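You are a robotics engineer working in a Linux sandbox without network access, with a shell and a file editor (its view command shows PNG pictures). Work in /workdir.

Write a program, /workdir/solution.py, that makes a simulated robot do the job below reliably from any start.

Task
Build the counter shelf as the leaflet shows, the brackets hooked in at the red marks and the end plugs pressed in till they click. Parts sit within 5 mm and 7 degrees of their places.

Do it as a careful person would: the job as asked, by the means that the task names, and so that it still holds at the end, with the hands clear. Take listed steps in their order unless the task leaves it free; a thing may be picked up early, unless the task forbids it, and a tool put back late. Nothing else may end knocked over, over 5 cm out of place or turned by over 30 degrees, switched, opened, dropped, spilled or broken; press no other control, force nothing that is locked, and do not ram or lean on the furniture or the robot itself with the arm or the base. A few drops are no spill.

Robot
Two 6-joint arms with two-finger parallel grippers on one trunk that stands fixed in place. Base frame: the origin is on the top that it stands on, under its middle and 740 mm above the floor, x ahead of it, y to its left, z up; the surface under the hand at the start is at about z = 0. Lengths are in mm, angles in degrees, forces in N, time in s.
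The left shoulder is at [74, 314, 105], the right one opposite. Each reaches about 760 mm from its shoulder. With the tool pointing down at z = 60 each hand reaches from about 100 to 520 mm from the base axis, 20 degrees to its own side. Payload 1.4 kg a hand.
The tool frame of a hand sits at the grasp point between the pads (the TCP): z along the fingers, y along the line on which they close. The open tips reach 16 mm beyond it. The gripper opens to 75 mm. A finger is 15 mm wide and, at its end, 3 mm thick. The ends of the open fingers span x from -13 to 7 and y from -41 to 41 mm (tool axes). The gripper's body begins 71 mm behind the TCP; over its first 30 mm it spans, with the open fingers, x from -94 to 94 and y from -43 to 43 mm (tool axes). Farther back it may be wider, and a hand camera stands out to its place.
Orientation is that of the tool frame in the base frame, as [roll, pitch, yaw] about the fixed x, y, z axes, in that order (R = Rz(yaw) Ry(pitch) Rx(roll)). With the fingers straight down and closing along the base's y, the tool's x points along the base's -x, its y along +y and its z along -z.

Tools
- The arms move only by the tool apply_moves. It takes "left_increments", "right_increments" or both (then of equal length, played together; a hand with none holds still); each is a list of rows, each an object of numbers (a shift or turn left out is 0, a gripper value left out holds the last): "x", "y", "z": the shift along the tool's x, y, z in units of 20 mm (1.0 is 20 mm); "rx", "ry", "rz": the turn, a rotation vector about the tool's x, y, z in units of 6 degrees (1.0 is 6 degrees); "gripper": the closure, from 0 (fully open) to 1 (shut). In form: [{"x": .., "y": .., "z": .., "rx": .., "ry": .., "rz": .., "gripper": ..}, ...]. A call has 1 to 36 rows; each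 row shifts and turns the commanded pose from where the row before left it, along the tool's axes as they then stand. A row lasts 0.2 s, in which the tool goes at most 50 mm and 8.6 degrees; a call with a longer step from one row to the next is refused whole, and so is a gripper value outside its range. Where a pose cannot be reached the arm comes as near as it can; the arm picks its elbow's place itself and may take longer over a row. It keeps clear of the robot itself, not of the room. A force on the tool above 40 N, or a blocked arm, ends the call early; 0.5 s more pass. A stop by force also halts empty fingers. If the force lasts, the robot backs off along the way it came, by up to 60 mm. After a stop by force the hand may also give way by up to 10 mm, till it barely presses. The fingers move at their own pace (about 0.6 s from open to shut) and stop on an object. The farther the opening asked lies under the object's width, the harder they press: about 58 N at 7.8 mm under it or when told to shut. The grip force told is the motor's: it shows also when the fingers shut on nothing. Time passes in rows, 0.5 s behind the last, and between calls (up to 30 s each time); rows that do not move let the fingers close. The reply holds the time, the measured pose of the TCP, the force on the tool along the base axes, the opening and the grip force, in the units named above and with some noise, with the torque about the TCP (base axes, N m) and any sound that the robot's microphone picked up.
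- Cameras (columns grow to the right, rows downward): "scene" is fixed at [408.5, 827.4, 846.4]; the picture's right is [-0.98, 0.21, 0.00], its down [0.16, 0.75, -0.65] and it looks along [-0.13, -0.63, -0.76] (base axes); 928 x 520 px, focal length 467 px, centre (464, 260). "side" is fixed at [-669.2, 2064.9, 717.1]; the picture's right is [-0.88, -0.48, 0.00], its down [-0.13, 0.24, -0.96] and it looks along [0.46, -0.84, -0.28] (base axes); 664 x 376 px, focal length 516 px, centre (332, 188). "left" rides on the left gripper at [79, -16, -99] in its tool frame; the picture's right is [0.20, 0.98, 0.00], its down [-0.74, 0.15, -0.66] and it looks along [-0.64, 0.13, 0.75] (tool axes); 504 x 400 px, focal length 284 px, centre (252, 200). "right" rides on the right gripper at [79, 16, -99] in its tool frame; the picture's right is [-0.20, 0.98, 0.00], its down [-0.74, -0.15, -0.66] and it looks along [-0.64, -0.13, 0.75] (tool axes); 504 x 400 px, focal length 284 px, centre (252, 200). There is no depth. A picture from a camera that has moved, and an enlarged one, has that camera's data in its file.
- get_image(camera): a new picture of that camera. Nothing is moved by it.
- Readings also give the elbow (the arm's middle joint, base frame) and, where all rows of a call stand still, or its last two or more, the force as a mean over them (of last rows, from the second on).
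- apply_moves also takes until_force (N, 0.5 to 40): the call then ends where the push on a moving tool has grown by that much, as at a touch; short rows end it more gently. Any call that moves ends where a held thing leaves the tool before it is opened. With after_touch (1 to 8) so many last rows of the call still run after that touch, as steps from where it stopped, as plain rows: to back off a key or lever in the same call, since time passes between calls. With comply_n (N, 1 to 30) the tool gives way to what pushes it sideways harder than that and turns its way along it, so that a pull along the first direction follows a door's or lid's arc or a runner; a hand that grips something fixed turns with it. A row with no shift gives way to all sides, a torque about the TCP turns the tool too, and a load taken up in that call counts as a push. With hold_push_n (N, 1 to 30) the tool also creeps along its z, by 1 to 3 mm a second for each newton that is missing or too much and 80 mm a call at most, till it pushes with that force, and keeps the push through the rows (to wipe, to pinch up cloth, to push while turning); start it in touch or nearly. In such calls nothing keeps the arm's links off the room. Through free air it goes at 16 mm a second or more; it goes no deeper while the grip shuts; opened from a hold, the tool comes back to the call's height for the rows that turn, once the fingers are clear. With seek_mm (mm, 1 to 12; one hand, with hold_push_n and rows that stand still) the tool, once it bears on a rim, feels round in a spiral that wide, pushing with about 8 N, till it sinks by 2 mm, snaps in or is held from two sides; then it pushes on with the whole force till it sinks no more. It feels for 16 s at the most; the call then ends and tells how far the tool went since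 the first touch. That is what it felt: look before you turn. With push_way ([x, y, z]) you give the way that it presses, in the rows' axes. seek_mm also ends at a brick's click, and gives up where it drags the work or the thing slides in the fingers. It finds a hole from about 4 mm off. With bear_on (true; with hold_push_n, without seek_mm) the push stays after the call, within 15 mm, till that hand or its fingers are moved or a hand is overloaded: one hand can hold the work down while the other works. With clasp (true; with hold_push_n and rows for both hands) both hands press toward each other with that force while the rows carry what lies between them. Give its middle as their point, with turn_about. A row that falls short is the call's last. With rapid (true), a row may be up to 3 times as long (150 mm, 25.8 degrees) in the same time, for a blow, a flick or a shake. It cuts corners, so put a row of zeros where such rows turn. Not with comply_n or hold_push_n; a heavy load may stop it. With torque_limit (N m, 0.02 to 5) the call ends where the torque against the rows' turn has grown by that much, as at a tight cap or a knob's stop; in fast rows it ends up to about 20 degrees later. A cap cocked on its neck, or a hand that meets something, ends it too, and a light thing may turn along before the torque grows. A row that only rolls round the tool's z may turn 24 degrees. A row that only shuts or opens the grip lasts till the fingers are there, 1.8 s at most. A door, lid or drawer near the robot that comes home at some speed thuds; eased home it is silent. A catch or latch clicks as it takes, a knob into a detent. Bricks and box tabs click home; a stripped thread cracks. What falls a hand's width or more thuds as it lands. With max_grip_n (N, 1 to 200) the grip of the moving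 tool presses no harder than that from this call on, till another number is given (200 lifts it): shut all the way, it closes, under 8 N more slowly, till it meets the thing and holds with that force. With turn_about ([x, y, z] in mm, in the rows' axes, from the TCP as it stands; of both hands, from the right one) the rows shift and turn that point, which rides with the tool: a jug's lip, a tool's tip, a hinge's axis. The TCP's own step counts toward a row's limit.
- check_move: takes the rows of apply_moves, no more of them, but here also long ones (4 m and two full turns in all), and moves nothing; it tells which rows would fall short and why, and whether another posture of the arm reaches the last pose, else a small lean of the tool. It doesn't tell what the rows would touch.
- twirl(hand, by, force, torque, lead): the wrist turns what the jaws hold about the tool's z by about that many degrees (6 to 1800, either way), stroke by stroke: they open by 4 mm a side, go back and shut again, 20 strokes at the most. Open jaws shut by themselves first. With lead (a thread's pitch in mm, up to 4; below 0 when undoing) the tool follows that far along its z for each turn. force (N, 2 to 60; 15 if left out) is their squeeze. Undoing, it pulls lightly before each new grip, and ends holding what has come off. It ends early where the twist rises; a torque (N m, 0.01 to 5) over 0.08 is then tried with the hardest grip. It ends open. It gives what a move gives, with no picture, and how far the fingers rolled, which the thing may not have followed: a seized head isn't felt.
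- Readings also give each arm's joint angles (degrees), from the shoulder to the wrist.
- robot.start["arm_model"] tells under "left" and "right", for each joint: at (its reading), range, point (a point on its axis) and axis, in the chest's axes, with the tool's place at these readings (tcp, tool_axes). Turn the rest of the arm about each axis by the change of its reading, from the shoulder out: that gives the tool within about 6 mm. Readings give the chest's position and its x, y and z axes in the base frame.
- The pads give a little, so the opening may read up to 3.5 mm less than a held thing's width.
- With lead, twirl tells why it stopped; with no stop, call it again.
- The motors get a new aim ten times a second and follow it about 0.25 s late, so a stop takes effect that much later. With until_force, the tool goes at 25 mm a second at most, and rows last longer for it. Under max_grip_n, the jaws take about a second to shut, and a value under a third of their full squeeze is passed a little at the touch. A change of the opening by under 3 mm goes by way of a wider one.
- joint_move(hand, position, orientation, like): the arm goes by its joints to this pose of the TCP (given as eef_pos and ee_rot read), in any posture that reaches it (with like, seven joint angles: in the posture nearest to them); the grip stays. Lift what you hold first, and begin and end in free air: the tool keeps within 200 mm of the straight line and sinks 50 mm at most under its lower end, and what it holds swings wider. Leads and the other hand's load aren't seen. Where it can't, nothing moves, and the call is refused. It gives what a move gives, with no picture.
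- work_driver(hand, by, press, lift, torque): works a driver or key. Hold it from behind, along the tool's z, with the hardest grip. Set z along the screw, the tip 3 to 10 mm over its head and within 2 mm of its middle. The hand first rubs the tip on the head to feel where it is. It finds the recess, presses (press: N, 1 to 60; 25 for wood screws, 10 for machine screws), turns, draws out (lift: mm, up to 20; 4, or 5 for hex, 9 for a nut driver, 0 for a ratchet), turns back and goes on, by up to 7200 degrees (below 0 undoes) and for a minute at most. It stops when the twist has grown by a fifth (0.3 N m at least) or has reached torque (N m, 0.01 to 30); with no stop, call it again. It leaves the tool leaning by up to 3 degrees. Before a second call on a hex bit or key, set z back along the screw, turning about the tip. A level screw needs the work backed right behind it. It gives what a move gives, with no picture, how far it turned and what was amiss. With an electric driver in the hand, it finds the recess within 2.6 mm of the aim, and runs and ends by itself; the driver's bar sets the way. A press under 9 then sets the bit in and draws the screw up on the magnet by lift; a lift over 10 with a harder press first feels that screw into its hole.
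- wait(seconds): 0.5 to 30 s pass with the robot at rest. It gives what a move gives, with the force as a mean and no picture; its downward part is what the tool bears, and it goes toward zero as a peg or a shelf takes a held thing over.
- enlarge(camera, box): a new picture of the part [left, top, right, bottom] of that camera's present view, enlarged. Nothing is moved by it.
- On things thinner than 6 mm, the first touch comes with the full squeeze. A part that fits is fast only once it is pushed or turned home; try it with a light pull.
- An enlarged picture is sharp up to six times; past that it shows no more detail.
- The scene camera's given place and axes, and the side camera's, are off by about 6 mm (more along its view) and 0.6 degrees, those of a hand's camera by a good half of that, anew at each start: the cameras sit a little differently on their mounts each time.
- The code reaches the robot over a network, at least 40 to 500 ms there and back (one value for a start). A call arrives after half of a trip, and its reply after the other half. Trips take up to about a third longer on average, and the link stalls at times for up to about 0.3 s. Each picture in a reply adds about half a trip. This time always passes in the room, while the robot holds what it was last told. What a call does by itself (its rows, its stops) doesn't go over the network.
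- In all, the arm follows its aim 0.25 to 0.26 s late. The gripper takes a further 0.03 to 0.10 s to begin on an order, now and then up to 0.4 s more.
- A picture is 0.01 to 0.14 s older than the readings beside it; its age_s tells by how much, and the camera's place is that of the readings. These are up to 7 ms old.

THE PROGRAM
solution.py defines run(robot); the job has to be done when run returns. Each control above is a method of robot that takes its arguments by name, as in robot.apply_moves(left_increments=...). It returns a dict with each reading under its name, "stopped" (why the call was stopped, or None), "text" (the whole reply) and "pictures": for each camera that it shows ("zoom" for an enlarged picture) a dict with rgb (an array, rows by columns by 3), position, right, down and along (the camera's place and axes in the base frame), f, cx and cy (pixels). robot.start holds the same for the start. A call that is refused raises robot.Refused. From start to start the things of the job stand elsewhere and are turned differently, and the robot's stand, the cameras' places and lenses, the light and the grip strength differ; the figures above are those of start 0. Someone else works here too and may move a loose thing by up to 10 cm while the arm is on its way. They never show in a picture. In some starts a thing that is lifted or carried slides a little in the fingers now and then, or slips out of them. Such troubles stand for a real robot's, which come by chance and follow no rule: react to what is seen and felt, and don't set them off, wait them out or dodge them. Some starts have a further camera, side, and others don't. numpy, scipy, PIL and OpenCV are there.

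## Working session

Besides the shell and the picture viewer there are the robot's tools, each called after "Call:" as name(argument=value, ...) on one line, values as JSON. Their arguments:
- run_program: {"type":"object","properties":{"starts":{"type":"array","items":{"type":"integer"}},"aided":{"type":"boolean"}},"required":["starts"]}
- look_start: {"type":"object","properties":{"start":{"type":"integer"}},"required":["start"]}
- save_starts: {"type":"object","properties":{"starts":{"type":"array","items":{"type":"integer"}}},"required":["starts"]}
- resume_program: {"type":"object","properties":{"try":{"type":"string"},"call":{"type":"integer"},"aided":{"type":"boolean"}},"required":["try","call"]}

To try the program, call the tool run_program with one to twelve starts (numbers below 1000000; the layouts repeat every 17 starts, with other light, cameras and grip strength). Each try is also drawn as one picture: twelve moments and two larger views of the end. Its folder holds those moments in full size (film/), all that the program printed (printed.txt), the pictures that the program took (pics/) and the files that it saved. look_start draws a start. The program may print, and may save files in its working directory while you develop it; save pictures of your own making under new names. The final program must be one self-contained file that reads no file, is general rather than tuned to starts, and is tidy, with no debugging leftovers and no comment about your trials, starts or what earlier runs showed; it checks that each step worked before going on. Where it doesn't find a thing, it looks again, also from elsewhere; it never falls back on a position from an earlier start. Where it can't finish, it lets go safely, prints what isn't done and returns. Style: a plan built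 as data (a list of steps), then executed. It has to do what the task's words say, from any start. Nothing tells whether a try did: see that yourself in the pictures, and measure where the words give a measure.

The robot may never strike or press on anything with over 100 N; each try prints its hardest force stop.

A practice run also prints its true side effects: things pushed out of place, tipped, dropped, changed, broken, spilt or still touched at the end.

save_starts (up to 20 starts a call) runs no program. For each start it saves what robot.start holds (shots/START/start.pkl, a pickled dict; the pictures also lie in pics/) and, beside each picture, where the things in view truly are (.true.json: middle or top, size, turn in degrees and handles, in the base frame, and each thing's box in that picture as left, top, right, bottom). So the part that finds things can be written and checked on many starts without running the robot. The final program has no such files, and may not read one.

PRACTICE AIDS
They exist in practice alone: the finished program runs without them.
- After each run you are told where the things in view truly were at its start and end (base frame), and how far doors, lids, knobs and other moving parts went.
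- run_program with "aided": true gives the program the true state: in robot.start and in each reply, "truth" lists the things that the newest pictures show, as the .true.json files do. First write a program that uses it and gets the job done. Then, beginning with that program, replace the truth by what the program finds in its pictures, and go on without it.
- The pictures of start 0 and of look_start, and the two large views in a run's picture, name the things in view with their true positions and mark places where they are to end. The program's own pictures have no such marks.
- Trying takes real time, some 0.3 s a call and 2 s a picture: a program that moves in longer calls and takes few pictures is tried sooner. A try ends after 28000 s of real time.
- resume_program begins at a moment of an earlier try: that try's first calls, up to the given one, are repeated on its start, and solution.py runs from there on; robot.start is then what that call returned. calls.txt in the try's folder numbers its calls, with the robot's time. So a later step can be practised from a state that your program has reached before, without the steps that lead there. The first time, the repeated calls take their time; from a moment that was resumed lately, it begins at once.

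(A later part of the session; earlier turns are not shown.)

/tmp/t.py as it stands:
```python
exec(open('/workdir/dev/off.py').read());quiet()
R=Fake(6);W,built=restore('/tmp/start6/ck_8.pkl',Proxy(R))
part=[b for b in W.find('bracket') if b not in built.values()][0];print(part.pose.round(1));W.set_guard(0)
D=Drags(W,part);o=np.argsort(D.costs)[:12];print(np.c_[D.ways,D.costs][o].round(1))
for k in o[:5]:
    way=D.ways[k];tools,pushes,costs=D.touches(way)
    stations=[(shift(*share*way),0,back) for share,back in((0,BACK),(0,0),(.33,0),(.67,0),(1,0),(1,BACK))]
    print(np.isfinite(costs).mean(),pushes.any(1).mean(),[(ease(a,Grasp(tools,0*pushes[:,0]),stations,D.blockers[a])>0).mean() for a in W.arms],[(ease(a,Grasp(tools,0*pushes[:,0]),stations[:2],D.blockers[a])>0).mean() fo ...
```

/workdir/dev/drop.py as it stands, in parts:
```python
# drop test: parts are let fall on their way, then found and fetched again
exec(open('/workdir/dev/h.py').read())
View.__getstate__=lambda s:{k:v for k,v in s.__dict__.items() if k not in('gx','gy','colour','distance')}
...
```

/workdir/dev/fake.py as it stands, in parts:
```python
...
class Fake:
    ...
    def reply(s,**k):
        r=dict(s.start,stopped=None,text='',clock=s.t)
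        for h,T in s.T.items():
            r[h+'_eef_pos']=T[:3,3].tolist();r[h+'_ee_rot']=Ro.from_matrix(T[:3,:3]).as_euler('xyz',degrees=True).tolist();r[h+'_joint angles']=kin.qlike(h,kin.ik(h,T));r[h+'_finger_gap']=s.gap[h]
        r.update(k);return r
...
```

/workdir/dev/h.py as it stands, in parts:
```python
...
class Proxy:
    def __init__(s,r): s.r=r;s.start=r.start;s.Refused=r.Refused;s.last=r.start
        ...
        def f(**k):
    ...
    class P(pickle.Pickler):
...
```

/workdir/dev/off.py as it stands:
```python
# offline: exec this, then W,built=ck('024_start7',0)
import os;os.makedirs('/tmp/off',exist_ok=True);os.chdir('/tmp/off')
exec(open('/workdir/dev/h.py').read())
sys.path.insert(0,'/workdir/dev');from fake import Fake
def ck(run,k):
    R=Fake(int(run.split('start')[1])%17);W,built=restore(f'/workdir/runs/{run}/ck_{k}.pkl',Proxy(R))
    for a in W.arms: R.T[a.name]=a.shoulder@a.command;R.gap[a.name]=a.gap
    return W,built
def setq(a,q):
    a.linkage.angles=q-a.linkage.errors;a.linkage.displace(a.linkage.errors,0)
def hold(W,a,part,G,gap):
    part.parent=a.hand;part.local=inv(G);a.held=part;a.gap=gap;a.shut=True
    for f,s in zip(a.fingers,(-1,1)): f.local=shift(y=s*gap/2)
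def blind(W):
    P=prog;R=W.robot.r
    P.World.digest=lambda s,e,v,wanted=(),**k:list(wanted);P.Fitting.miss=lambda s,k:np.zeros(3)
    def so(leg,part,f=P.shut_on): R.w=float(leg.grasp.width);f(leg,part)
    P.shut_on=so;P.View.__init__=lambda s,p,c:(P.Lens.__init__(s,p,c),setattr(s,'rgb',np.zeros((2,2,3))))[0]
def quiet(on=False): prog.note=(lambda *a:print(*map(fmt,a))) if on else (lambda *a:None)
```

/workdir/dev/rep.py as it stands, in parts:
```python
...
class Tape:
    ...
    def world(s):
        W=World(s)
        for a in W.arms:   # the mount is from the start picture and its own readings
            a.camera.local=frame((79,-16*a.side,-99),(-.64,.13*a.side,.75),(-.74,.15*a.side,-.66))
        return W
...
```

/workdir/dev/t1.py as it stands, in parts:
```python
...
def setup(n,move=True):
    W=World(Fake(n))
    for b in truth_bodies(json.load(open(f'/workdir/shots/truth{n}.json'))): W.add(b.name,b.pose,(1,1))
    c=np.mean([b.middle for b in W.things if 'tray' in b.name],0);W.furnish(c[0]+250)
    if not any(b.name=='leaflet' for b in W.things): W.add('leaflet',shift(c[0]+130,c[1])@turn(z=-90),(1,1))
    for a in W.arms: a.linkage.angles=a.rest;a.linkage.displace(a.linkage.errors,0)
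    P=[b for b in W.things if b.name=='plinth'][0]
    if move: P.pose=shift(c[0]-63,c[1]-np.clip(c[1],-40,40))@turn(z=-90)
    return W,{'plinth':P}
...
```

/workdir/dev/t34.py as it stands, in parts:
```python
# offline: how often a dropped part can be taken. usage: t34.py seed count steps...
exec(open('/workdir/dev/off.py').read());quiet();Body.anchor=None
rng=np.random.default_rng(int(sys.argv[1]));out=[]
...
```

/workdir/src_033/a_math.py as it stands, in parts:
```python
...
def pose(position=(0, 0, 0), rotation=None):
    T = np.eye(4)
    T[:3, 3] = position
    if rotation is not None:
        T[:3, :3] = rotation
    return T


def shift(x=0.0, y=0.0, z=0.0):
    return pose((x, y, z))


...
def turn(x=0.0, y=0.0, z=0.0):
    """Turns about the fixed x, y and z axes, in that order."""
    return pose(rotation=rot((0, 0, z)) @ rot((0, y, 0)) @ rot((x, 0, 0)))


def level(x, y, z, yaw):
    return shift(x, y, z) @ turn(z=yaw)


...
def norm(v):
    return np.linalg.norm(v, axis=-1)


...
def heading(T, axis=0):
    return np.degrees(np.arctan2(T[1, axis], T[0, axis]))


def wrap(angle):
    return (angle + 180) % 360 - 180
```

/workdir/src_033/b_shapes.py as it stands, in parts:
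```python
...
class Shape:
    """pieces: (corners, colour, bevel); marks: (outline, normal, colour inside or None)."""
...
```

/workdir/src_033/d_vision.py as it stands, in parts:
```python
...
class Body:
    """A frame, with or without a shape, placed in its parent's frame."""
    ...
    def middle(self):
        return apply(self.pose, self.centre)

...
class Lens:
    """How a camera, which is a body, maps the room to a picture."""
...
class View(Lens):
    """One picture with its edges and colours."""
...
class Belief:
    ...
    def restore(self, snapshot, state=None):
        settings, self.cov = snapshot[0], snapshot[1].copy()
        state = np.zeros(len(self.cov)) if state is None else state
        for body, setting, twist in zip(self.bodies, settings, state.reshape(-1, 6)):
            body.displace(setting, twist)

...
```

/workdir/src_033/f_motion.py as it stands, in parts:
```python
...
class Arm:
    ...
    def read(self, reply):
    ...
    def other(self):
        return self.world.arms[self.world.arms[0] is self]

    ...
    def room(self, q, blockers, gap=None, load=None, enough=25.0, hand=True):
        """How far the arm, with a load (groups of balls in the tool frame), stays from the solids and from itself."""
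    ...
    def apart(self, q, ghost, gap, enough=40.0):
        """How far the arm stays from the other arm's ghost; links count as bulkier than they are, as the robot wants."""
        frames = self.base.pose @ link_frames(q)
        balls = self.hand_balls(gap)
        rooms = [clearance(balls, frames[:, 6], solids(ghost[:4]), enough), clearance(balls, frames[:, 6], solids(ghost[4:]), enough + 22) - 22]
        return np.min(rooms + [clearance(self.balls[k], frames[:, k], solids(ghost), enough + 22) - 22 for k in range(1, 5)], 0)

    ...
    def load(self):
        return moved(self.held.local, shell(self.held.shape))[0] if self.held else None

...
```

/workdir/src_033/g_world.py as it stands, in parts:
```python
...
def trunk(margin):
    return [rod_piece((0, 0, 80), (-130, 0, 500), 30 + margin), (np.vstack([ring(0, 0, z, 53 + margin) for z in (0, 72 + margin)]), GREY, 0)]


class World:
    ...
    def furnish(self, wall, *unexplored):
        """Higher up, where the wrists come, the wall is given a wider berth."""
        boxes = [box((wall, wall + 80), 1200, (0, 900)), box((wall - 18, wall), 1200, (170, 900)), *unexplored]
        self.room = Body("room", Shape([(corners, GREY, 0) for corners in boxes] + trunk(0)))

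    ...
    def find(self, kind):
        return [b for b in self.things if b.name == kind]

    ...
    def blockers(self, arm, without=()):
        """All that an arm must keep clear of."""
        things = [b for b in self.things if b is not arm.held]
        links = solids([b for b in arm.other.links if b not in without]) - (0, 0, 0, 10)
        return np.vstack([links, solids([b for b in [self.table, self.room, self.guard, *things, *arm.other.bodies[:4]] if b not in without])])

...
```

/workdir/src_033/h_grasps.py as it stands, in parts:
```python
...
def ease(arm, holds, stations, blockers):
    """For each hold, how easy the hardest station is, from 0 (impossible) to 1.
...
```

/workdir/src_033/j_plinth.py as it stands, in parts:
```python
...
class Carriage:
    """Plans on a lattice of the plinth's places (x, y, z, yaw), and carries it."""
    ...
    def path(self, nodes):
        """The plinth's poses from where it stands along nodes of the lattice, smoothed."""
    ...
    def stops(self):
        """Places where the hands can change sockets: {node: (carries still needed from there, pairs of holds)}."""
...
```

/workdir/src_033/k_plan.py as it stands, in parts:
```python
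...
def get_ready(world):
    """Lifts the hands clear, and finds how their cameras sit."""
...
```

```bash
cd /workdir; export OMP_NUM_THREADS=1; cat > /tmp/e.py <<'EOF'
import sys;sys.path.insert(0,'dev');from rp import rep
rep('g_w','''        self.room = Body("room", Shape([(corners, GREY, 0) for corners in boxes] + trunk(0)))''','''        self.wall, self.room = wall, Body("room", Shape([(corners, GREY, 0) for corners in boxes] + trunk(0)))''',
'''        return np.maximum(abs(points[..., 1] - middle) - 570, 40 - points[..., 0])''','''        return np.max([abs(points[..., 1] - middle) - 570, 40 - points[..., 0], points[..., 0] - self.wall], 0)''')
EOF
python3 /tmp/e.py; sed -i 's/W.set_guard(0)/W.set_guard(0);W.set_wall()/' /tmp/t.py; python3 /tmp/t.py; (timeout 400 python3 dev/fk2.py 6 > /tmp/a.txt 2>&1 & timeout 400 python3 dev/fk2.py 5 > /tmp/b.txt 2>&1; wait); cat /tmp/a.txt /tmp/b.txt;  grep "why\|drag\|Error" /tmp/start[56]/log.txt | tail -32 | cut -c1-150
```

```text
[[  0.    0.9   0.5 655.1]
 [ -0.    0.5  -0.9 410. ]
 [ -1.    0.    0.    7. ]
 [  0.    0.    0.    1. ]]
[[-203.1  142.2    0.     0.9]
 [-116.   200.9    0.     0.9]
 [-118.   204.4    0.     0.9]
 [-122.   211.3    0.     0.9]
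 [-140.   199.9    0.     0.9]
 [-142.2  203.1    0.     1. ]
 [-130.8  186.8    0.     1. ]
 [-144.5  206.4    0.     1. ]
 [-137.7  196.6    0.     1. ]
 [-135.4  193.3    0.     1. ]
 [-162.   193.     0.     1. ]
 [-146.8  209.7    0.     1. ]]
0.8116666666666666 0.49833333333333335 [np.float64(0.0016666666666666668), np.float64(0.0)] [np.float64(0.013333333333333334), np.float64(0.0)]
0.8483333333333334 0.5033333333333333 [np.float64(0.016666666666666666), np.float64(0.0)] [np.float64(0.02), np.float64(0.0)]
0.835 0.485 [np.float64(0.01), np.float64(0.0)] [np.float64(0.021666666666666667), np.float64(0.0)]
0.8483333333333334 0.51 [np.float64(0.011666666666666667), np.float64(0.0)] [np.float64(0.02), np.float64(0.0)]
0.8266666666666667 0.5183333333333333 [np.float64(0.0033333333333333335), np.float64(0.0)] [np.float64(0.03166666666666667), np.float64(0.0)]
The shelf is built.
time 1829.0000000000036
Not done: plinth, left upright, right upright, lower left bracket, lower right bracket, lower board, lower rail, upper left bracket, upper right bracket, upper board, upper rail, left plug, right plug.
time 125.80000000000001
/tmp/start5/log.txt:  103 c60    why Failed [''] ['set_plinth', 'plan']
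/tmp/start5/log.txt:  105 c64    why Failed [''] ['set_plinth', 'plan']
/tmp/start5/log.txt:  106 c68    why Failed [''] ['set_plinth', 'plan']
/tmp/start5/log.txt:  108 c72    why Failed [''] ['set_plinth', 'plan']
/tmp/start5/log.txt:  109 c76    why Failed [''] ['set_plinth', 'plan']
/tmp/start5/log.txt:  111 c80    why Failed [''] ['set_plinth', 'plan']
/tmp/start5/log.txt:  112 c84    why Failed [''] ['set_plinth', 'plan']
/tmp/start5/log.txt:  114 c88    why Failed [''] ['set_plinth', 'plan']
/tmp/start5/log.txt:  115 c92    why Failed [''] ['set_plinth', 'plan']
/tmp/start5/log.txt:  117 c96    why Failed [''] ['set_plinth', 'plan']
/tmp/start5/log.txt:  118 c100    why Failed [''] ['set_plinth', 'plan']
/tmp/start5/log.txt:  120 c104    why Failed [''] ['set_plinth', 'plan']
/tmp/start5/log.txt:  121 c108    why Failed [''] ['set_plinth', 'plan']
/tmp/start5/log.txt:  123 c112    why Failed [''] ['set_plinth', 'plan']
/tmp/start6/log.txt: 1161 c786 drag left [0.6 -0.1 -0.8] [603.0 403.0 7.0] [0.0 -0.0 -4.0] [-112.0 194.0 0.0]
/tmp/start6/log.txt: 1196 c800    why Lost ['bracket'] ['fit_part', 'fetch']
```

```bash
cd /workdir; cat src/j_plinth.py; grep -v "    mv\|  pic" /tmp/start5/log.txt | head -30 | cut -c1-160
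```

```text
# ---------------------------------------------------------------------------
# The plinth: both hands carry it by its sockets to where the arms can build on it
# ---------------------------------------------------------------------------

class Carriage:
    """Plans on a lattice of the plinth's places (x, y, z, yaw), and carries it."""

    AXES = (np.arange(140, 331, 6), np.arange(-192, 229, 12), np.array([0, 30, 50, 74]), np.arange(-180, 180, 7.5))

    def __init__(self, world, plinth):
        self.world, self.plinth, self.places = world, plinth, grid(*self.AXES)
        self.holds = some(grasps("plinth"), grasps("plinth").pose[:, 2, 2] < -0.8)
        self.room = self.clearances().ravel()
        nodes = np.arange(len(self.places)).reshape([len(axis) for axis in self.AXES])
        toll = 1 + (self.places[:, 2] / 35) ** 3 + 0.2 * np.maximum(0, 14 - self.room) ** 2 + 300 * np.maximum(0, 4 - self.room)
        raised = nodes[:, :, 1:]
        steps = [(raised[:-1], raised[1:], 6), (raised[:, :-1], raised[:, 1:], 12), (nodes[:, :, :-1], raised, 20),
                 (raised, np.roll(raised, 1, 3), 20)]
        a, b, length = np.hstack([[a.ravel(), b.ravel(), np.full(a.size, length)] for a, b, length in steps])
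        self.graph = coo_matrix((length * (toll[a] + toll[b]), (a, b)), shape=(nodes.size, nodes.size)).tocsr()
        self.goal = (self.strain(self.places) + 12 * np.maximum(0, 7 - self.room)).argmin()

    def clearances(self):
        """How far the plinth stays from other things, all over the lattice."""
        xs, ys, zs, yaws = self.AXES
        others = [self.world.room, *(b for b in self.world.things if b is not self.plinth), *(arm.links[0] for arm in self.world.arms)]
        cells = grid(range(-60, 541, 3), range(-405, 442, 3), 0, 1).astype(np.float32)
        underside = grid(np.linspace(-170, 170, 24), np.linspace(-85, 85, 12), 0)
        pieces = [p for p in solids(others).astype(np.float32) if (p @ cells[::23].T).max(0).min() < 60]
        room = np.empty([len(axis) for axis in self.AXES], np.float32)
        for k, z in enumerate(zs):
            cells[:, 2] = z + 1
            distance = functools.reduce(np.minimum, ((planes @ cells.T).max(0) for planes in pieces))
            for j, yaw in enumerate(yaws):
                u, v = ((grid(xs, ys)[:, None] + apply(turn(z=yaw), underside)[:, :2] + (61.5, 406.5)) // 3).astype(int).T
                room[:, :, k, j] = distance.reshape(201, -1)[u, v].min(0).reshape(len(xs), -1)
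        return room

    def now(self):
        return np.r_[self.plinth.pose[:2, 3], 0, heading(self.plinth.pose)]

    def strain(self, places):
        """How far places are from the one that suits the arms best: facing the robot, well ahead, near its middle."""
        trays = np.mean([b.middle for b in self.world.things if "tray" in b.name], 0)
        x, y, z, yaw = np.transpose(places)
        ahead = abs(x - min(trays[0] - 60, 325)) + 1.5 * np.maximum(0, 272 - x)
        return ahead + 0.25 * abs(y - trays[1] + np.clip(trays[1], -45, 45)) + 3 * abs(wrap(yaw + 90)) + 99 * z

    def path(self, nodes):
        """The plinth's poses from where it stands along nodes of the lattice, smoothed."""
        places = np.vstack([self.now(), self.now() + (0, 0, 25, 0), self.places[nodes[1:]]])
        places[:, 3] = np.unwrap(places[:, 3], period=360)
        places = np.repeat(places, 2, 0)
        for _ in range(3):
            places[1:-1] = (places[:-2] + places[1:-1] + places[2:]) / 3
        return np.array([level(*p) for p in places])

    def pairs(self, poses):
        """For the left hand's holds against the right one's: how well the two serve in all these poses."""
        left, right = arms = self.world.arms
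        holds, stations = self.holds, [(T, 0, 0) for T in poses[1:-1]] + grip_stations(poses[0]) + grip_stations(poses[-1]) * (len(poses) > 1)
        easy = [ease(arm, holds, stations, self.world.blockers(arm, [self.plinth, *arm.other.bodies])) for arm in arms]
        value = np.outer(*easy) * (np.outer(holds.pose[:, 0, 3], holds.pose[:, 0, 3]) < 0)
        for T in poses:
            p, q = (arm.posture(T @ holds.pose) for arm in arms)
            for j in np.nonzero(value.any(0))[0]:
                i, ghost = np.nonzero(value[:, j])[0], right.ghost(q[j], 55)
                value[i, j] *= left.apart(p[i], ghost, 55) > 15
        return value

    def stops(self):
        """Places where the hands can change sockets: {node: (carries still needed from there, pairs of holds)}."""
        places, found = self.places, {self.goal: (0, self.pairs([level(*self.places[self.goal])]))}
        nodes = np.nonzero((places[:, 2] == 0) & (self.room > 4) & (places[:, 3] % 15 == 0) & (self.to_turn(places) > 25))[0]
        nodes = nodes[np.argsort(0.03 * abs(places[nodes, 1]) - np.minimum(self.room[nodes], 11))]
        nodes = nodes[np.unique(np.c_[places[nodes, 3], (places[nodes, 1] + 45) // 90], axis=0, return_index=True)[1]]
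        for node in sorted(nodes, key=lambda n: self.to_turn(places[n])):
            if self.to_turn(places[node]) < self.to_turn(self.now()) - 20:
                pairs = self.pairs([level(*places[node])])
                further = [n for k, (n, other) in found.items() if (pairs * other).any() and abs(wrap(places[k, 3] - places[node, 3])) < 110]
                found[node] = (1 + min(further, default=9), pairs)
        return found

    def to_turn(self, places):
        return abs(wrap(places[..., 3] - self.places[self.goal, 3]))

    def plan(self):
        """The next carry, as a path and a grasp for each arm: to the goal, or else to a stop on the way round."""
        start, here = self.now(), self.pairs([self.plinth.pose])
        away = self.places - start
        turned = abs(wrap(away[:, 3]))
        costs, previous = dijkstra(self.graph, False, norm(np.c_[away[:, :3], 3 * turned]).argmin(), True)

        def ends():
            yield self.goal
            yield from sorted((node for node, (count, pairs) in self.stops.items() if count < 9 and (here * pairs).any()
                               and 0 < self.to_turn(self.places[node]) < self.to_turn(start) - 15),
                              key=lambda node: costs[node] + 2500 * self.stops[node][0] + 150 * max(0, 11 - self.room[node]))

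        for end in (node for node in ends() if turned[node] < 120):
            nodes = [end]
            while previous[nodes[0]] >= 0:
                nodes.insert(0, previous[nodes[0]])
            path = self.path(nodes)
            value = self.pairs(path[np.linspace(0, len(path) - 1, 4 + len(path) // 8).astype(int)])
            if value.any():
                return path, {arm: some(self.holds, k) for arm, k in zip(self.world.arms, np.unravel_index(cheapest(3 * cost_of(value.ravel()), 1)[0], value.shape))}
        raise Failed("no way to carry the plinth")

    def stands_well(self, carries):
        return self.strain(self.now()) < self.strain(self.places[self.goal]) + 22 + 8 * max(0, carries - 1)

    @staticmethod
    def between(holds):
        """The place on the table under the plinth as the hands hold it."""
        now, own = np.array([(complex(*arm.hand.pose[:2, 3]), complex(*grasp.pose[:2, 3])) for arm, grasp in holds.items()]).T
        angle = np.angle((now[0] - now[1]) / (own[0] - own[1]))
        middle = now.mean() - own.mean() * np.exp(1j * angle)
        return level(middle.real, middle.imag, 0, np.degrees(angle))

    def steer(self, T, holds, landing):
        self.world.play({arm: arm.line(T @ grasp.pose, -arm.carrying * landing, strength=2, fade=6) for arm, grasp in holds.items()}, rapid=True)
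        for arm, grasp in holds.items():
            note("carry", difference(arm.hand.pose, T @ grasp.pose), arm.force)
            arm.learn(T @ grasp.pose, 0 if landing else 0.7)

    def carry(self, path, holds):
        world, plinth = self.world, self.plinth
        for arm, grasp in holds.items():
            reach_for(Leg(arm, grasp, grasp.pose), plinth)
            shut_on(Leg(arm, grasp, grasp.pose), plinth)
        for arm in holds:
            arm.carrying = np.array([0, 0, PARTS["plinth"].weight / 2])
        try:
            world.play({arm: arm.led([arm.aim(q, arm.carrying) for q in arm.posture(path[path[:, 2, 3] > 14] @ grasp.pose)]) for arm, grasp in holds.items()})
            for _ in range(2):
                self.steer(shift(z=16) @ path[-1], holds, False)
            self.steer(shift(z=-2) @ path[-1], holds, True)
        except Failed:
            self.steer(shift(z=-2) @ self.between(holds), holds, True)
        finally:
            for arm in holds:
                arm.carrying = np.zeros(3)
            plinth.pose = self.between(holds)
            world.belief.loosen(plinth, (4, 4, 1, 0.3, 0.3, 1.5), upright_axes(plinth), keep=0)
        for arm in holds:
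            let_go(arm)
        for arm in holds:
            world.look(arm, [plinth])
        for arm in holds:
            park(arm)


def set_plinth(world, step, built):
    """Carries the plinth till it faces the robot and stands where the arms reach all of the shelf."""
    (plinth,) = world.find("plinth")
    carriage = Carriage(world, plinth)
    for carries in range(6):
        note("plinth", carriage.now(), "goal", carriage.places[carriage.goal])
        if carriage.stands_well(carries):
            built[step.name] = plinth
            return
        path, holds = carriage.plan()
        note("carry to", path[-1][:2, 3], heading(path[-1]), "z", path[:, 2, 3].max(), *[(g.pose[0, 3].round().item(), g.pose[:3, 2].round(1).tolist(), g.width.item()) for g in holds.values()])
        carriage.carry(path, holds)
   22 c14 CHECKPOINT 0 cpu 0.60
   22 c14 ===== plinth 0
   22 c14 plinth [250.0 97.0 0.0 79.0] goal [320.0 24.0 0.0 -90.0]
   22 c14 carry to [212.0 108.0] 30.00 z 30.00 (121.0, [-0.2, 0.0, -1.0], 30.7) (-120.0, [0.0, 0.2, -1.0], 37.0)
   27 c18 pre [-10.2 -4.9 19.6 -1.4 3.3 0.6]
   32 c21 pre [-1.7 -1.5 0.0 -0.2 0.1 -0.1]
   37 c23 at [1.0 1.0 0.0 0.1 -0.0 0.1]
   38 c24 gap 30.70 30.70
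   46 c28 pre [-9.7 -4.9 14.7 -2.2 2.5 1.5]
   50 c31 pre [-2.5 2.0 2.3 0.6 0.2 0.1]
   55 c33 at [1.5 -1.3 -1.3 -0.3 -0.1 -0.1]
   58 c35 at [1.0 -0.8 -0.8 -0.2 -0.1 -0.0]
   59 c36 gap 37.00 37.00
   70 c40 carry [4.1 2.7 -6.3 1.1 -0.5 -0.1] [0.2 0.6 -0.1]
   70 c40 carry [-0.6 -4.4 -12.2 -2.0 0.2 0.1] [0.2 1.1 -0.2]
   73 c42 carry [1.4 1.0 -1.9 0.3 -0.2 -0.0] [0.2 0.6 -0.1]
   73 c42 carry [0.2 -1.5 -3.9 -0.7 0.0 -0.0] [0.2 1.1 -0.2]
   78 c44 carry [-2.5 -1.7 5.2 -0.7 0.5 0.1] [0.2 0.6 -0.1]
   78 c44 carry [0.8 3.0 7.3 1.3 -0.2 -0.0] [0.2 1.1 -0.2]
   82 c47 back 34.00 [-2.5 -1.5 4.6 -0.6 0.5 0.1]
   86 c50 back 34.00 [0.8 2.0 6.1 1.1 -0.2 -0.0]
  103 c60 plinth [213.3 107.6 0.0 30.6] goal [320.0 24.0 0.0 -90.0]
  103 c60 FAILED no way to carry the plinth
  103 c60    why Failed [''] ['set_plinth', 'plan']
  105 c64 ===== plinth 1
  105 c64 plinth [213.3 107.6 0.0 30.6] goal [320.0 24.0 0.0 -90.0]
  105 c64 FAILED no way to carry the plinth
  105 c64    why Failed [''] ['set_plinth', 'plan']
  106 c68 ===== plinth 2
  106 c68 plinth [213.3 107.6 0.0 30.6] goal [320.0 24.0 0.0 -90.0]
```

```bash
cd /workdir; export OMP_NUM_THREADS=1; ls -d runs/*_start{5,22,39,107} 2>/dev/null; grep -h "plinth \[\|carry to" runs/0{26,27,28,29,30}_start{5,22,39,107}/log.txt 2>/dev/null | cut -c1-120; cat > /tmp/t.py <<'EOF'
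exec(open('/workdir/dev/off.py').read());quiet()
R=Fake(5);W,built=restore('/tmp/start5/ck_0.pkl',Proxy(R));(p,)=W.find('plinth')
for b in W.things: print(b.name,b.middle.round(),round(heading(b.pose)),end='; ')
p.pose=level(213.3,107.6,0,30.6);C=Carriage(W,p);here=C.pairs([p.pose]);print('\nhere',(here>0).sum())
start=C.now();away=C.places-start;turned=abs(wrap(away[:,3]))
costs,previous=dijkstra(C.graph,False,norm(np.c_[away[:,:3],3*turned]).argmin(),True)
for n,(c,pairs) in C.stops.items():
    nodes=[n]
    while previous[nodes[0]]>=0: nodes.insert(0,previous[nodes[0]])
    path=C.path(nodes)
    print(C.places[n],c,(pairs>0).sum(),(here*pairs>0).sum(),round(float(C.room[n])),'path z',path[:,2,3].max().round(),(C.pairs(path[np.linspace(0,len(path)-1,4+len(path)//8).astype(int)])>0).sum())
EOF
python3 /tmp/t.py
```

```text
runs/025_start5
runs/031_start5
runs/032_start22Traceback (most recent call last):
  File "/tmp/t.py", line 2, in <module>
    R=Fake(5);W,built=restore('/tmp/start5/ck_0.pkl',Proxy(R));(p,)=W.find('plinth')
                                                               ^^^^
ValueError: not enough values to unpack (expected 1, got 0)
```

```bash
cd /workdir; export OMP_NUM_THREADS=1; sed -i "s#;(p,)=W.find('plinth')#\nfor b in truth_bodies(json.load(open('/workdir/shots/truth5.json'))): W.add(b.name,b.pose,(1,.3))\nc=np.mean([b.middle for b in W.things if 'tray' in b.name],0);W.furnish(c[0]+255)\nif not W.find('leaflet'): W.add('leaflet',level(c[0]+130,c[1],0,-90),(1,1))\n(p,)=W.find('plinth')#" /tmp/t.py; python3 /tmp/t.py; for r in runs/02[4-9]_* runs/030*; do s=${r##*start}; l=$((s%17)); case $l in 1|5|6|11|13|15) echo $r L$l $(grep -h "plinth \[\|no way" $r/log.txt 2>/dev/null| sed -E 's/.*plinth (\[[^]]*\]).*/\1/' | head -6);; esac; done | cut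 -c1-200
```

```text
plinth [250.  97.  35.] 79; upright [382. 336.  28.] -92; bracket [315. 391.  35.] -92; bracket [581. 406.  13.] -177; board [387. 495.  56.] 178; rail [405. 438.  24.] -2; upright [ 381. -190.   28.] -90; bracket [ 313. -243.   35.] -90; bracket [ 586. -236.    7.] -56; board [ 381. -350.   56.] 0; rail [ 401. -293.   24.] 0; plug [250. 447.  20.] -92; plug [ 353. -413.   12.] 166; right tray [ 381. -268.   21.] -90; left tray [384. 414.  21.] -92; leaflet [511.  70. 133.] -90; 
here 27
[320.  24.   0. -90.] 0 111 0 9 path z 30.0 0
[ 164.  -48.    0. -120.] 1 187 0 11 path z 30.0 0
[ 182.    0.    0. -120.] 1 237 0 19 path z 30.0 0
[ 212.   48.    0. -120.] 1 302 0 17 path z 30.0 0
[158.  24.   0. -60.] 1 198 0 13 path z 30.0 0
[212.  48.   0. -60.] 1 197 0 17 path z 30.0 0
[ 164.  -48.    0. -135.] 1 14 0 15 path z 30.0 0
[ 218.    0.    0. -135.] 1 233 0 14 path z 30.0 0
[ 218.  108.    0. -135.] 1 190 0 10 path z 30.0 0
[188.  36.   0. -45.] 1 199 2 14 path z 30.0 0
[164.  48.   0. -45.] 1 18 0 15 path z 30.0 0
[224. 144.   0. -45.] 2 8 0 9 path z 30.0 0
[ 212.  -48.    0. -150.] 1 148 0 11 path z 30.0 0
[ 218.  -36.    0. -150.] 1 147 0 4 path z 30.0 0
[ 212.  108.    0. -150.] 1 85 0 11 path z 30.0 0
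[ 182.  144.    0. -150.] 2 93 0 4 path z 30.0 0
[218.  36.   0. -30.] 1 155 2 4 path z 30.0 0
[212.  48.   0. -30.] 1 140 2 11 path z 30.0 0
[ 212.  120.    0. -165.] 2 65 0 14 path z 30.0 0
[ 206.  144.    0. -165.] 1 61 0 14 path z 30.0 0
[194. 108.   0. -15.] 10 0 0 17 path z 30.0 0
[ 230.  -48.    0. -180.] 1 137 0 11 path z 30.0 0
[ 230.    0.    0. -180.] 1 99 0 11 path z 30.0 0
[ 230.   48.    0. -180.] 2 67 0 11 path z 30.0 0
[ 176.  144.    0. -180.] 1 49 0 11 path z 30.0 0
[230. -48.   0.   0.] 1 62 16 11 path z 30.0 0
[230.   0.   0.   0.] 1 85 17 11 path z 30.0 0
[230.  48.   0.   0.] 1 77 9 11 path z 30.0 0
[176. 144.   0.   0.] 10 0 0 11 path z 30.0 0
runs/024_start18 L1 [220.5 68.3 0.0 94.6] [198.1 92.6 0.0 161.8] [208.8 128.3 0.0 179.4] [314.2 27.7 0.0 -88.6]
runs/024_start30 L13 [231.4 -38.6 0.0 112.5] [172.4 96.0 0.0 164.5]
runs/025_start1 L1 [219.9 66.8 34.2]
runs/025_start5 L5 [243.2 95.1 33.8]
runs/025_start6 L6 [272.5 33.1 34.3]
runs/026_start40 L6 [283.6 36.4 34.2] [176.2 12.7 34.2] [111.0 -189.5 34.4] [144.4 364.4 34.3] [337.5 166.5 34.3] [337.0 38.2 34.3]
runs/030_start113 L11 [236.0 5.2 34.1] [131.3 -209.9 34.0] [137.5 54.1 34.5] [235.3 5.4 0.0 63.2] [223.9 -93.0 0.0 14.7] [311.7 -0.7 0.0 -90.4]
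```

```bash
cd /workdir; export OMP_NUM_THREADS=1; sed -i '/^for n,(c,pairs)/,$d' /tmp/t.py; sed -i "s/^for b in W.things: print.*//" /tmp/t.py; cat >> /tmp/t.py <<'EOF'
for goal in ((230,0,0,0),(230,48,0,0),(212,48,0,-30)):
    n=norm(C.places-goal).argmin();nodes=[n]
    while previous[nodes[0]]>=0: nodes.insert(0,previous[nodes[0]])
    path=C.path(nodes);v=here>0
    for T in path[np.linspace(0,len(path)-1,4+len(path)//8).astype(int)]:
        easy=[ease(a,C.holds,[(T,0,0)],W.blockers(a,[p,*a.other.bodies])) for a in W.arms]
        v=v&(np.outer(*easy)>0);print(T[:3,3].round(),round(heading(T)),[int((e>0).sum()) for e in easy],v.sum(),(C.pairs([T])>0).sum())
    print()
i,j=np.nonzero(here);print([(C.holds.pose[k,0,3].round(),C.holds.pose[k,:3,2].round(1)) for k in set(i)],[(C.holds.pose[k,0,3].round(),C.holds.pose[k,:3,2].round(1)) for k in set(j)])
EOF
python3 /tmp/t.py | sed 's/np.float64//g; s/array//g'
```

```text
here 27
[213. 108.   0.] 31 [30, 7] 27 27
[215. 108.  29.] 30 [27, 5] 24 16
[224. 108.  30.] 24 [28, 9] 24 46
[228. 106.  30.] 8 [31, 9] 18 10
[230.  81.  30.] 7 [31, 13] 18 44
[234.  60.  30.] 6 [29, 16] 18 61
[236.  39.  30.] 0 [29, 19] 15 86
[236.   9.  30.] 0 [23, 21] 14 69
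[230.   0.   0.] 0 [22, 21] 14 85

[213. 108.   0.] 31 [30, 7] 27 27
[213. 108.  27.] 30 [28, 5] 25 19
[222. 108.  30.] 29 [29, 6] 24 20
[224. 108.  30.] 13 [30, 11] 21 10
[229. 103.  30.] 7 [31, 10] 18 11
[230.  75.  30.] 7 [30, 14] 18 67
[230.  53.  30.] 6 [29, 17] 18 59
[230.  48.   0.] 0 [30, 21] 18 77

[213. 108.   0.] 31 [30, 7] 27 27
[215. 108.  29.] 30 [27, 5] 24 16
[224. 118.  30.] 27 [29, 9] 24 33
[224. 120.  30.] 9 [30, 9] 18 6
[224. 112.  30.] -8 [29, 4] 15 5
[224.  95.  30.] -20 [32, 7] 13 20
[224.  73.  30.] -25 [34, 13] 13 24
[222.  50.  30.] -30 [33, 19] 13 51
[212.  48.   0.] -30 [36, 26] 13 140

[((-120.0), ([ 0. , -0.5, -0.9])), ((-120.0), ([ 0. , -0.3, -0.9])), ((117.0), ([ 0.5,  0. , -0.9])), ((118.0), ([ 0.3,  0. , -0.9])), ((120.0), ([ 0. , -0.5, -0.9])), ((119.0), ([ 0.2,  0. , -1. ])), ((120.0), ([ 0. , -0.3, -0.9])), ((119.0), ([ 0.2,  0. , -1. ])), ((120.0), ([ 0. , -0.2, -1. ])), ((120.0), ([ 0.,  0., -1.])), ((120.0), ([ 0., -0., -1.])), ((121.0), ([-0.2,  0. , -1. ])), ((120.0), ([ 0. ,  0.2, -1. ])), ((122.0), ([-0.3,  0. , -0.9]))] [((-120.0), ([ 0.,  0., -1.])), ((-120.0), ([ 0. ,  0.2, -1. ])), ((117.0), ([ 0.5,  0. , -0.9])), ((-120.0), ([ 0. ,  0.3, -0.9])), ((-120.0), ([ 0. ,  0.5, -0.9]))]
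```

```bash
cd /workdir; export OMP_NUM_THREADS=1; cat > /tmp/e.py <<'EOF'
import sys;sys.path.insert(0,'dev');from rp import rep
rep('j_p','''        raised = nodes[:, :, 1:]
''','''        x, y, _, yaw = self.places.T
        crowding = np.cos(np.radians(yaw)) * (y + SOCKET_Y * np.cos(np.radians(yaw)))    # the sockets in line, and off to one side
        whim = RANDOM.normal(0, (0.01, 0.01, 0, 0.03)) if world.setbacks else np.zeros(4)
        toll += (crowding / 70) ** 2 + 2 * np.sin(self.places @ whim) ** 2
        raised = nodes[:, :, 1:]
''','''left.apart(p[i], ghost, 55) > 15''','''left.apart(p[i], ghost, 55) > max(3, 15 - 2 * self.world.setbacks)''',
'''np.argsort(0.03 * abs(places[nodes, 1]) - np.minimum(self.room[nodes], 11))''','''np.argsort(0.03 * abs(places[nodes, 1]) - np.minimum(self.room[nodes], 11) + self.world.setbacks * RANDOM.random(len(nodes)))''',
'''        x, y, _, yaw = self.places.T
''','''        _, y, _, yaw = self.places.T
''')
EOF
python3 /tmp/e.py; cat > dev/t35.py <<'EOF'
# offline: plinth step on all layouts with perturbed truth
import sys,os,json
sys.path.insert(0,'/workdir/dev');from fake import *
Fake.wait=lambda s,**k:s.reply()
os.makedirs(f'/tmp/p{sys.argv[1]}/start0',exist_ok=True);os.chdir(f'/tmp/p{sys.argv[1]}/start0')
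g={};exec(open('/workdir/dev/h.py').read(),g);P=g['prog'];np=P.np;rng=np.random.default_rng(int(sys.argv[1]))
P.World.digest=lambda s,e,v,wanted=(),**k:list(wanted);P.World.find_fingers=lambda s,a:True
def so(leg,part,f=P.shut_on): R.w=float(leg.grasp.width);f(leg,part)
P.shut_on=so;P.View.__init__=lambda s,p,c:(P.Lens.__init__(s,p,c),setattr(s,'rgb',np.zeros((2,2,3))))[0]
for n in map(int,sys.argv[2:]):
    R=Fake(n);g['ST'].update(clock=0);W=P.World(g['Proxy'](R));P.get_ready(W);L=[]
    P.note=lambda *w:L.append(str(w[1][[0,1,3]].round().astype(int).tolist())) if w[0]=='plinth' else L.append('F') if w[0]=='FAILED' else None
    E=P.shift(*rng.normal(0,4,2))@P.turn(z=rng.normal(0,.4))
    for b in g['truth_bodies'](json.load(open(f'/workdir/shots/truth{n}.json'))): W.add(b.name,E@P.shift(*rng.normal(0,1,2))@b.pose,(1,.3))
    c=np.mean([b.middle for b in W.things if 'tray' in b.name],0);W.furnish(c[0]+255)
    if not W.find('leaflet'): W.add('leaflet',P.level(c[0]+130,c[1],0,-90),(1,1))
    t=P.time.process_time() if hasattr(P,'time') else 0
    print(n,g['_step'](W,P.PLAN[0],{}),*L,flush=True)
EOF
(timeout 560 python3 dev/t35.py 1 5 1 6 11 13 15 5 1 6 11 13 15 0 2 3 4 7 > /tmp/a.txt 2>&1 & timeout 560 python3 dev/t35.py 2 5 1 6 11 13 15 5 1 6 11 13 15 8 9 12 14 16 10 > /tmp/b.txt 2>&1; wait); cat /tmp/a.txt /tmp/b.txt | cut -c1-170
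```

```text
5 True [250, 102, 79] [218, 80, 16] [315, 34, -91]
1 True [225, 64, 94] [189, 108, 164] [208, 141, 178] [315, 25, -88]
6 True [279, 37, 102] [218, 95, 163] [230, -2, 178] [207, 106, -148] [314, 24, -89]
11 True [242, 2, 63] [218, -96, 16] [309, -1, -91]
13 True [228, -33, 112] [177, 106, 163] [230, -2, 178] [212, 70, -162] [200, -1, -132] [311, 0, -90]
15 True [194, -23, 75] [165, -118, 17] [267, -1, -91]
5 True [245, 96, 79] [195, 45, 134] [177, 103, 162] [196, 141, 178] [207, 143, -167] [309, 25, -88]
1 True [213, 75, 95] [230, 1, 179] [204, 143, -167] [308, 37, -88]
6 True [265, 43, 102] [201, 108, 164] [219, 129, 178] [303, 37, -88]
11 True [234, 6, 64] [218, -92, 18] [303, -1, -91]
13 True [228, -35, 112] [206, -108, 16] [315, -1, -92]
15 True [194, -23, 75] [141, -116, 18] [267, -1, -91]
0 True [275, 175, -91] [316, 118, -90]
2 True [250, 74, -70] [323, 23, -90]
3 True [314, 24, -93] [319, 0, -89]
4 True [267, 199, -103] [309, 119, -91]
7 True [294, 67, -90]
5 True [249, 96, 79] [219, 82, 17] [315, 23, -91]
1 True [221, 68, 95] [230, 1, 179] [207, 104, -148] [314, 24, -89]
6 True [280, 37, 102] [218, 96, 164] [236, -1, 179] [315, 25, -88]
11 True [251, 7, 64] [236, -81, 17] [321, -1, -92]
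13 True [229, -40, 112] [212, 94, 163] [230, -2, 178] [212, 58, -162] [312, 1, -90]
15 True [191, -27, 75] [159, -116, 18] [267, -1, -91]
5 True [249, 102, 79] [229, 46, 2] [314, 35, -91]
1 True [221, 68, 95] [230, 1, 179] [207, 104, -148] [314, 24, -89]
6 True [280, 39, 101] [218, 94, 163] [231, -1, 179] [207, 105, -148] [314, 24, -89]
11 True [240, 3, 64] [224, -95, 17] [310, -1, -91]
13 True [239, -33, 112] [218, 94, 163] [236, -1, 179] [321, 1, -88]
15 True [188, -22, 75] [147, -116, 18] [264, -1, -90]
8 True [274, 80, -84] [309, 36, -90]
9 True [299, 142, -91] [321, 71, -89]
12 True [278, 101, -92] [322, 70, -90]
14 True [227, 31, -74] [322, 1, -90]
16 True [225, -19, -73] [308, 0, -89]
10 True [235, -25, -97] [269, -2, -91]
```

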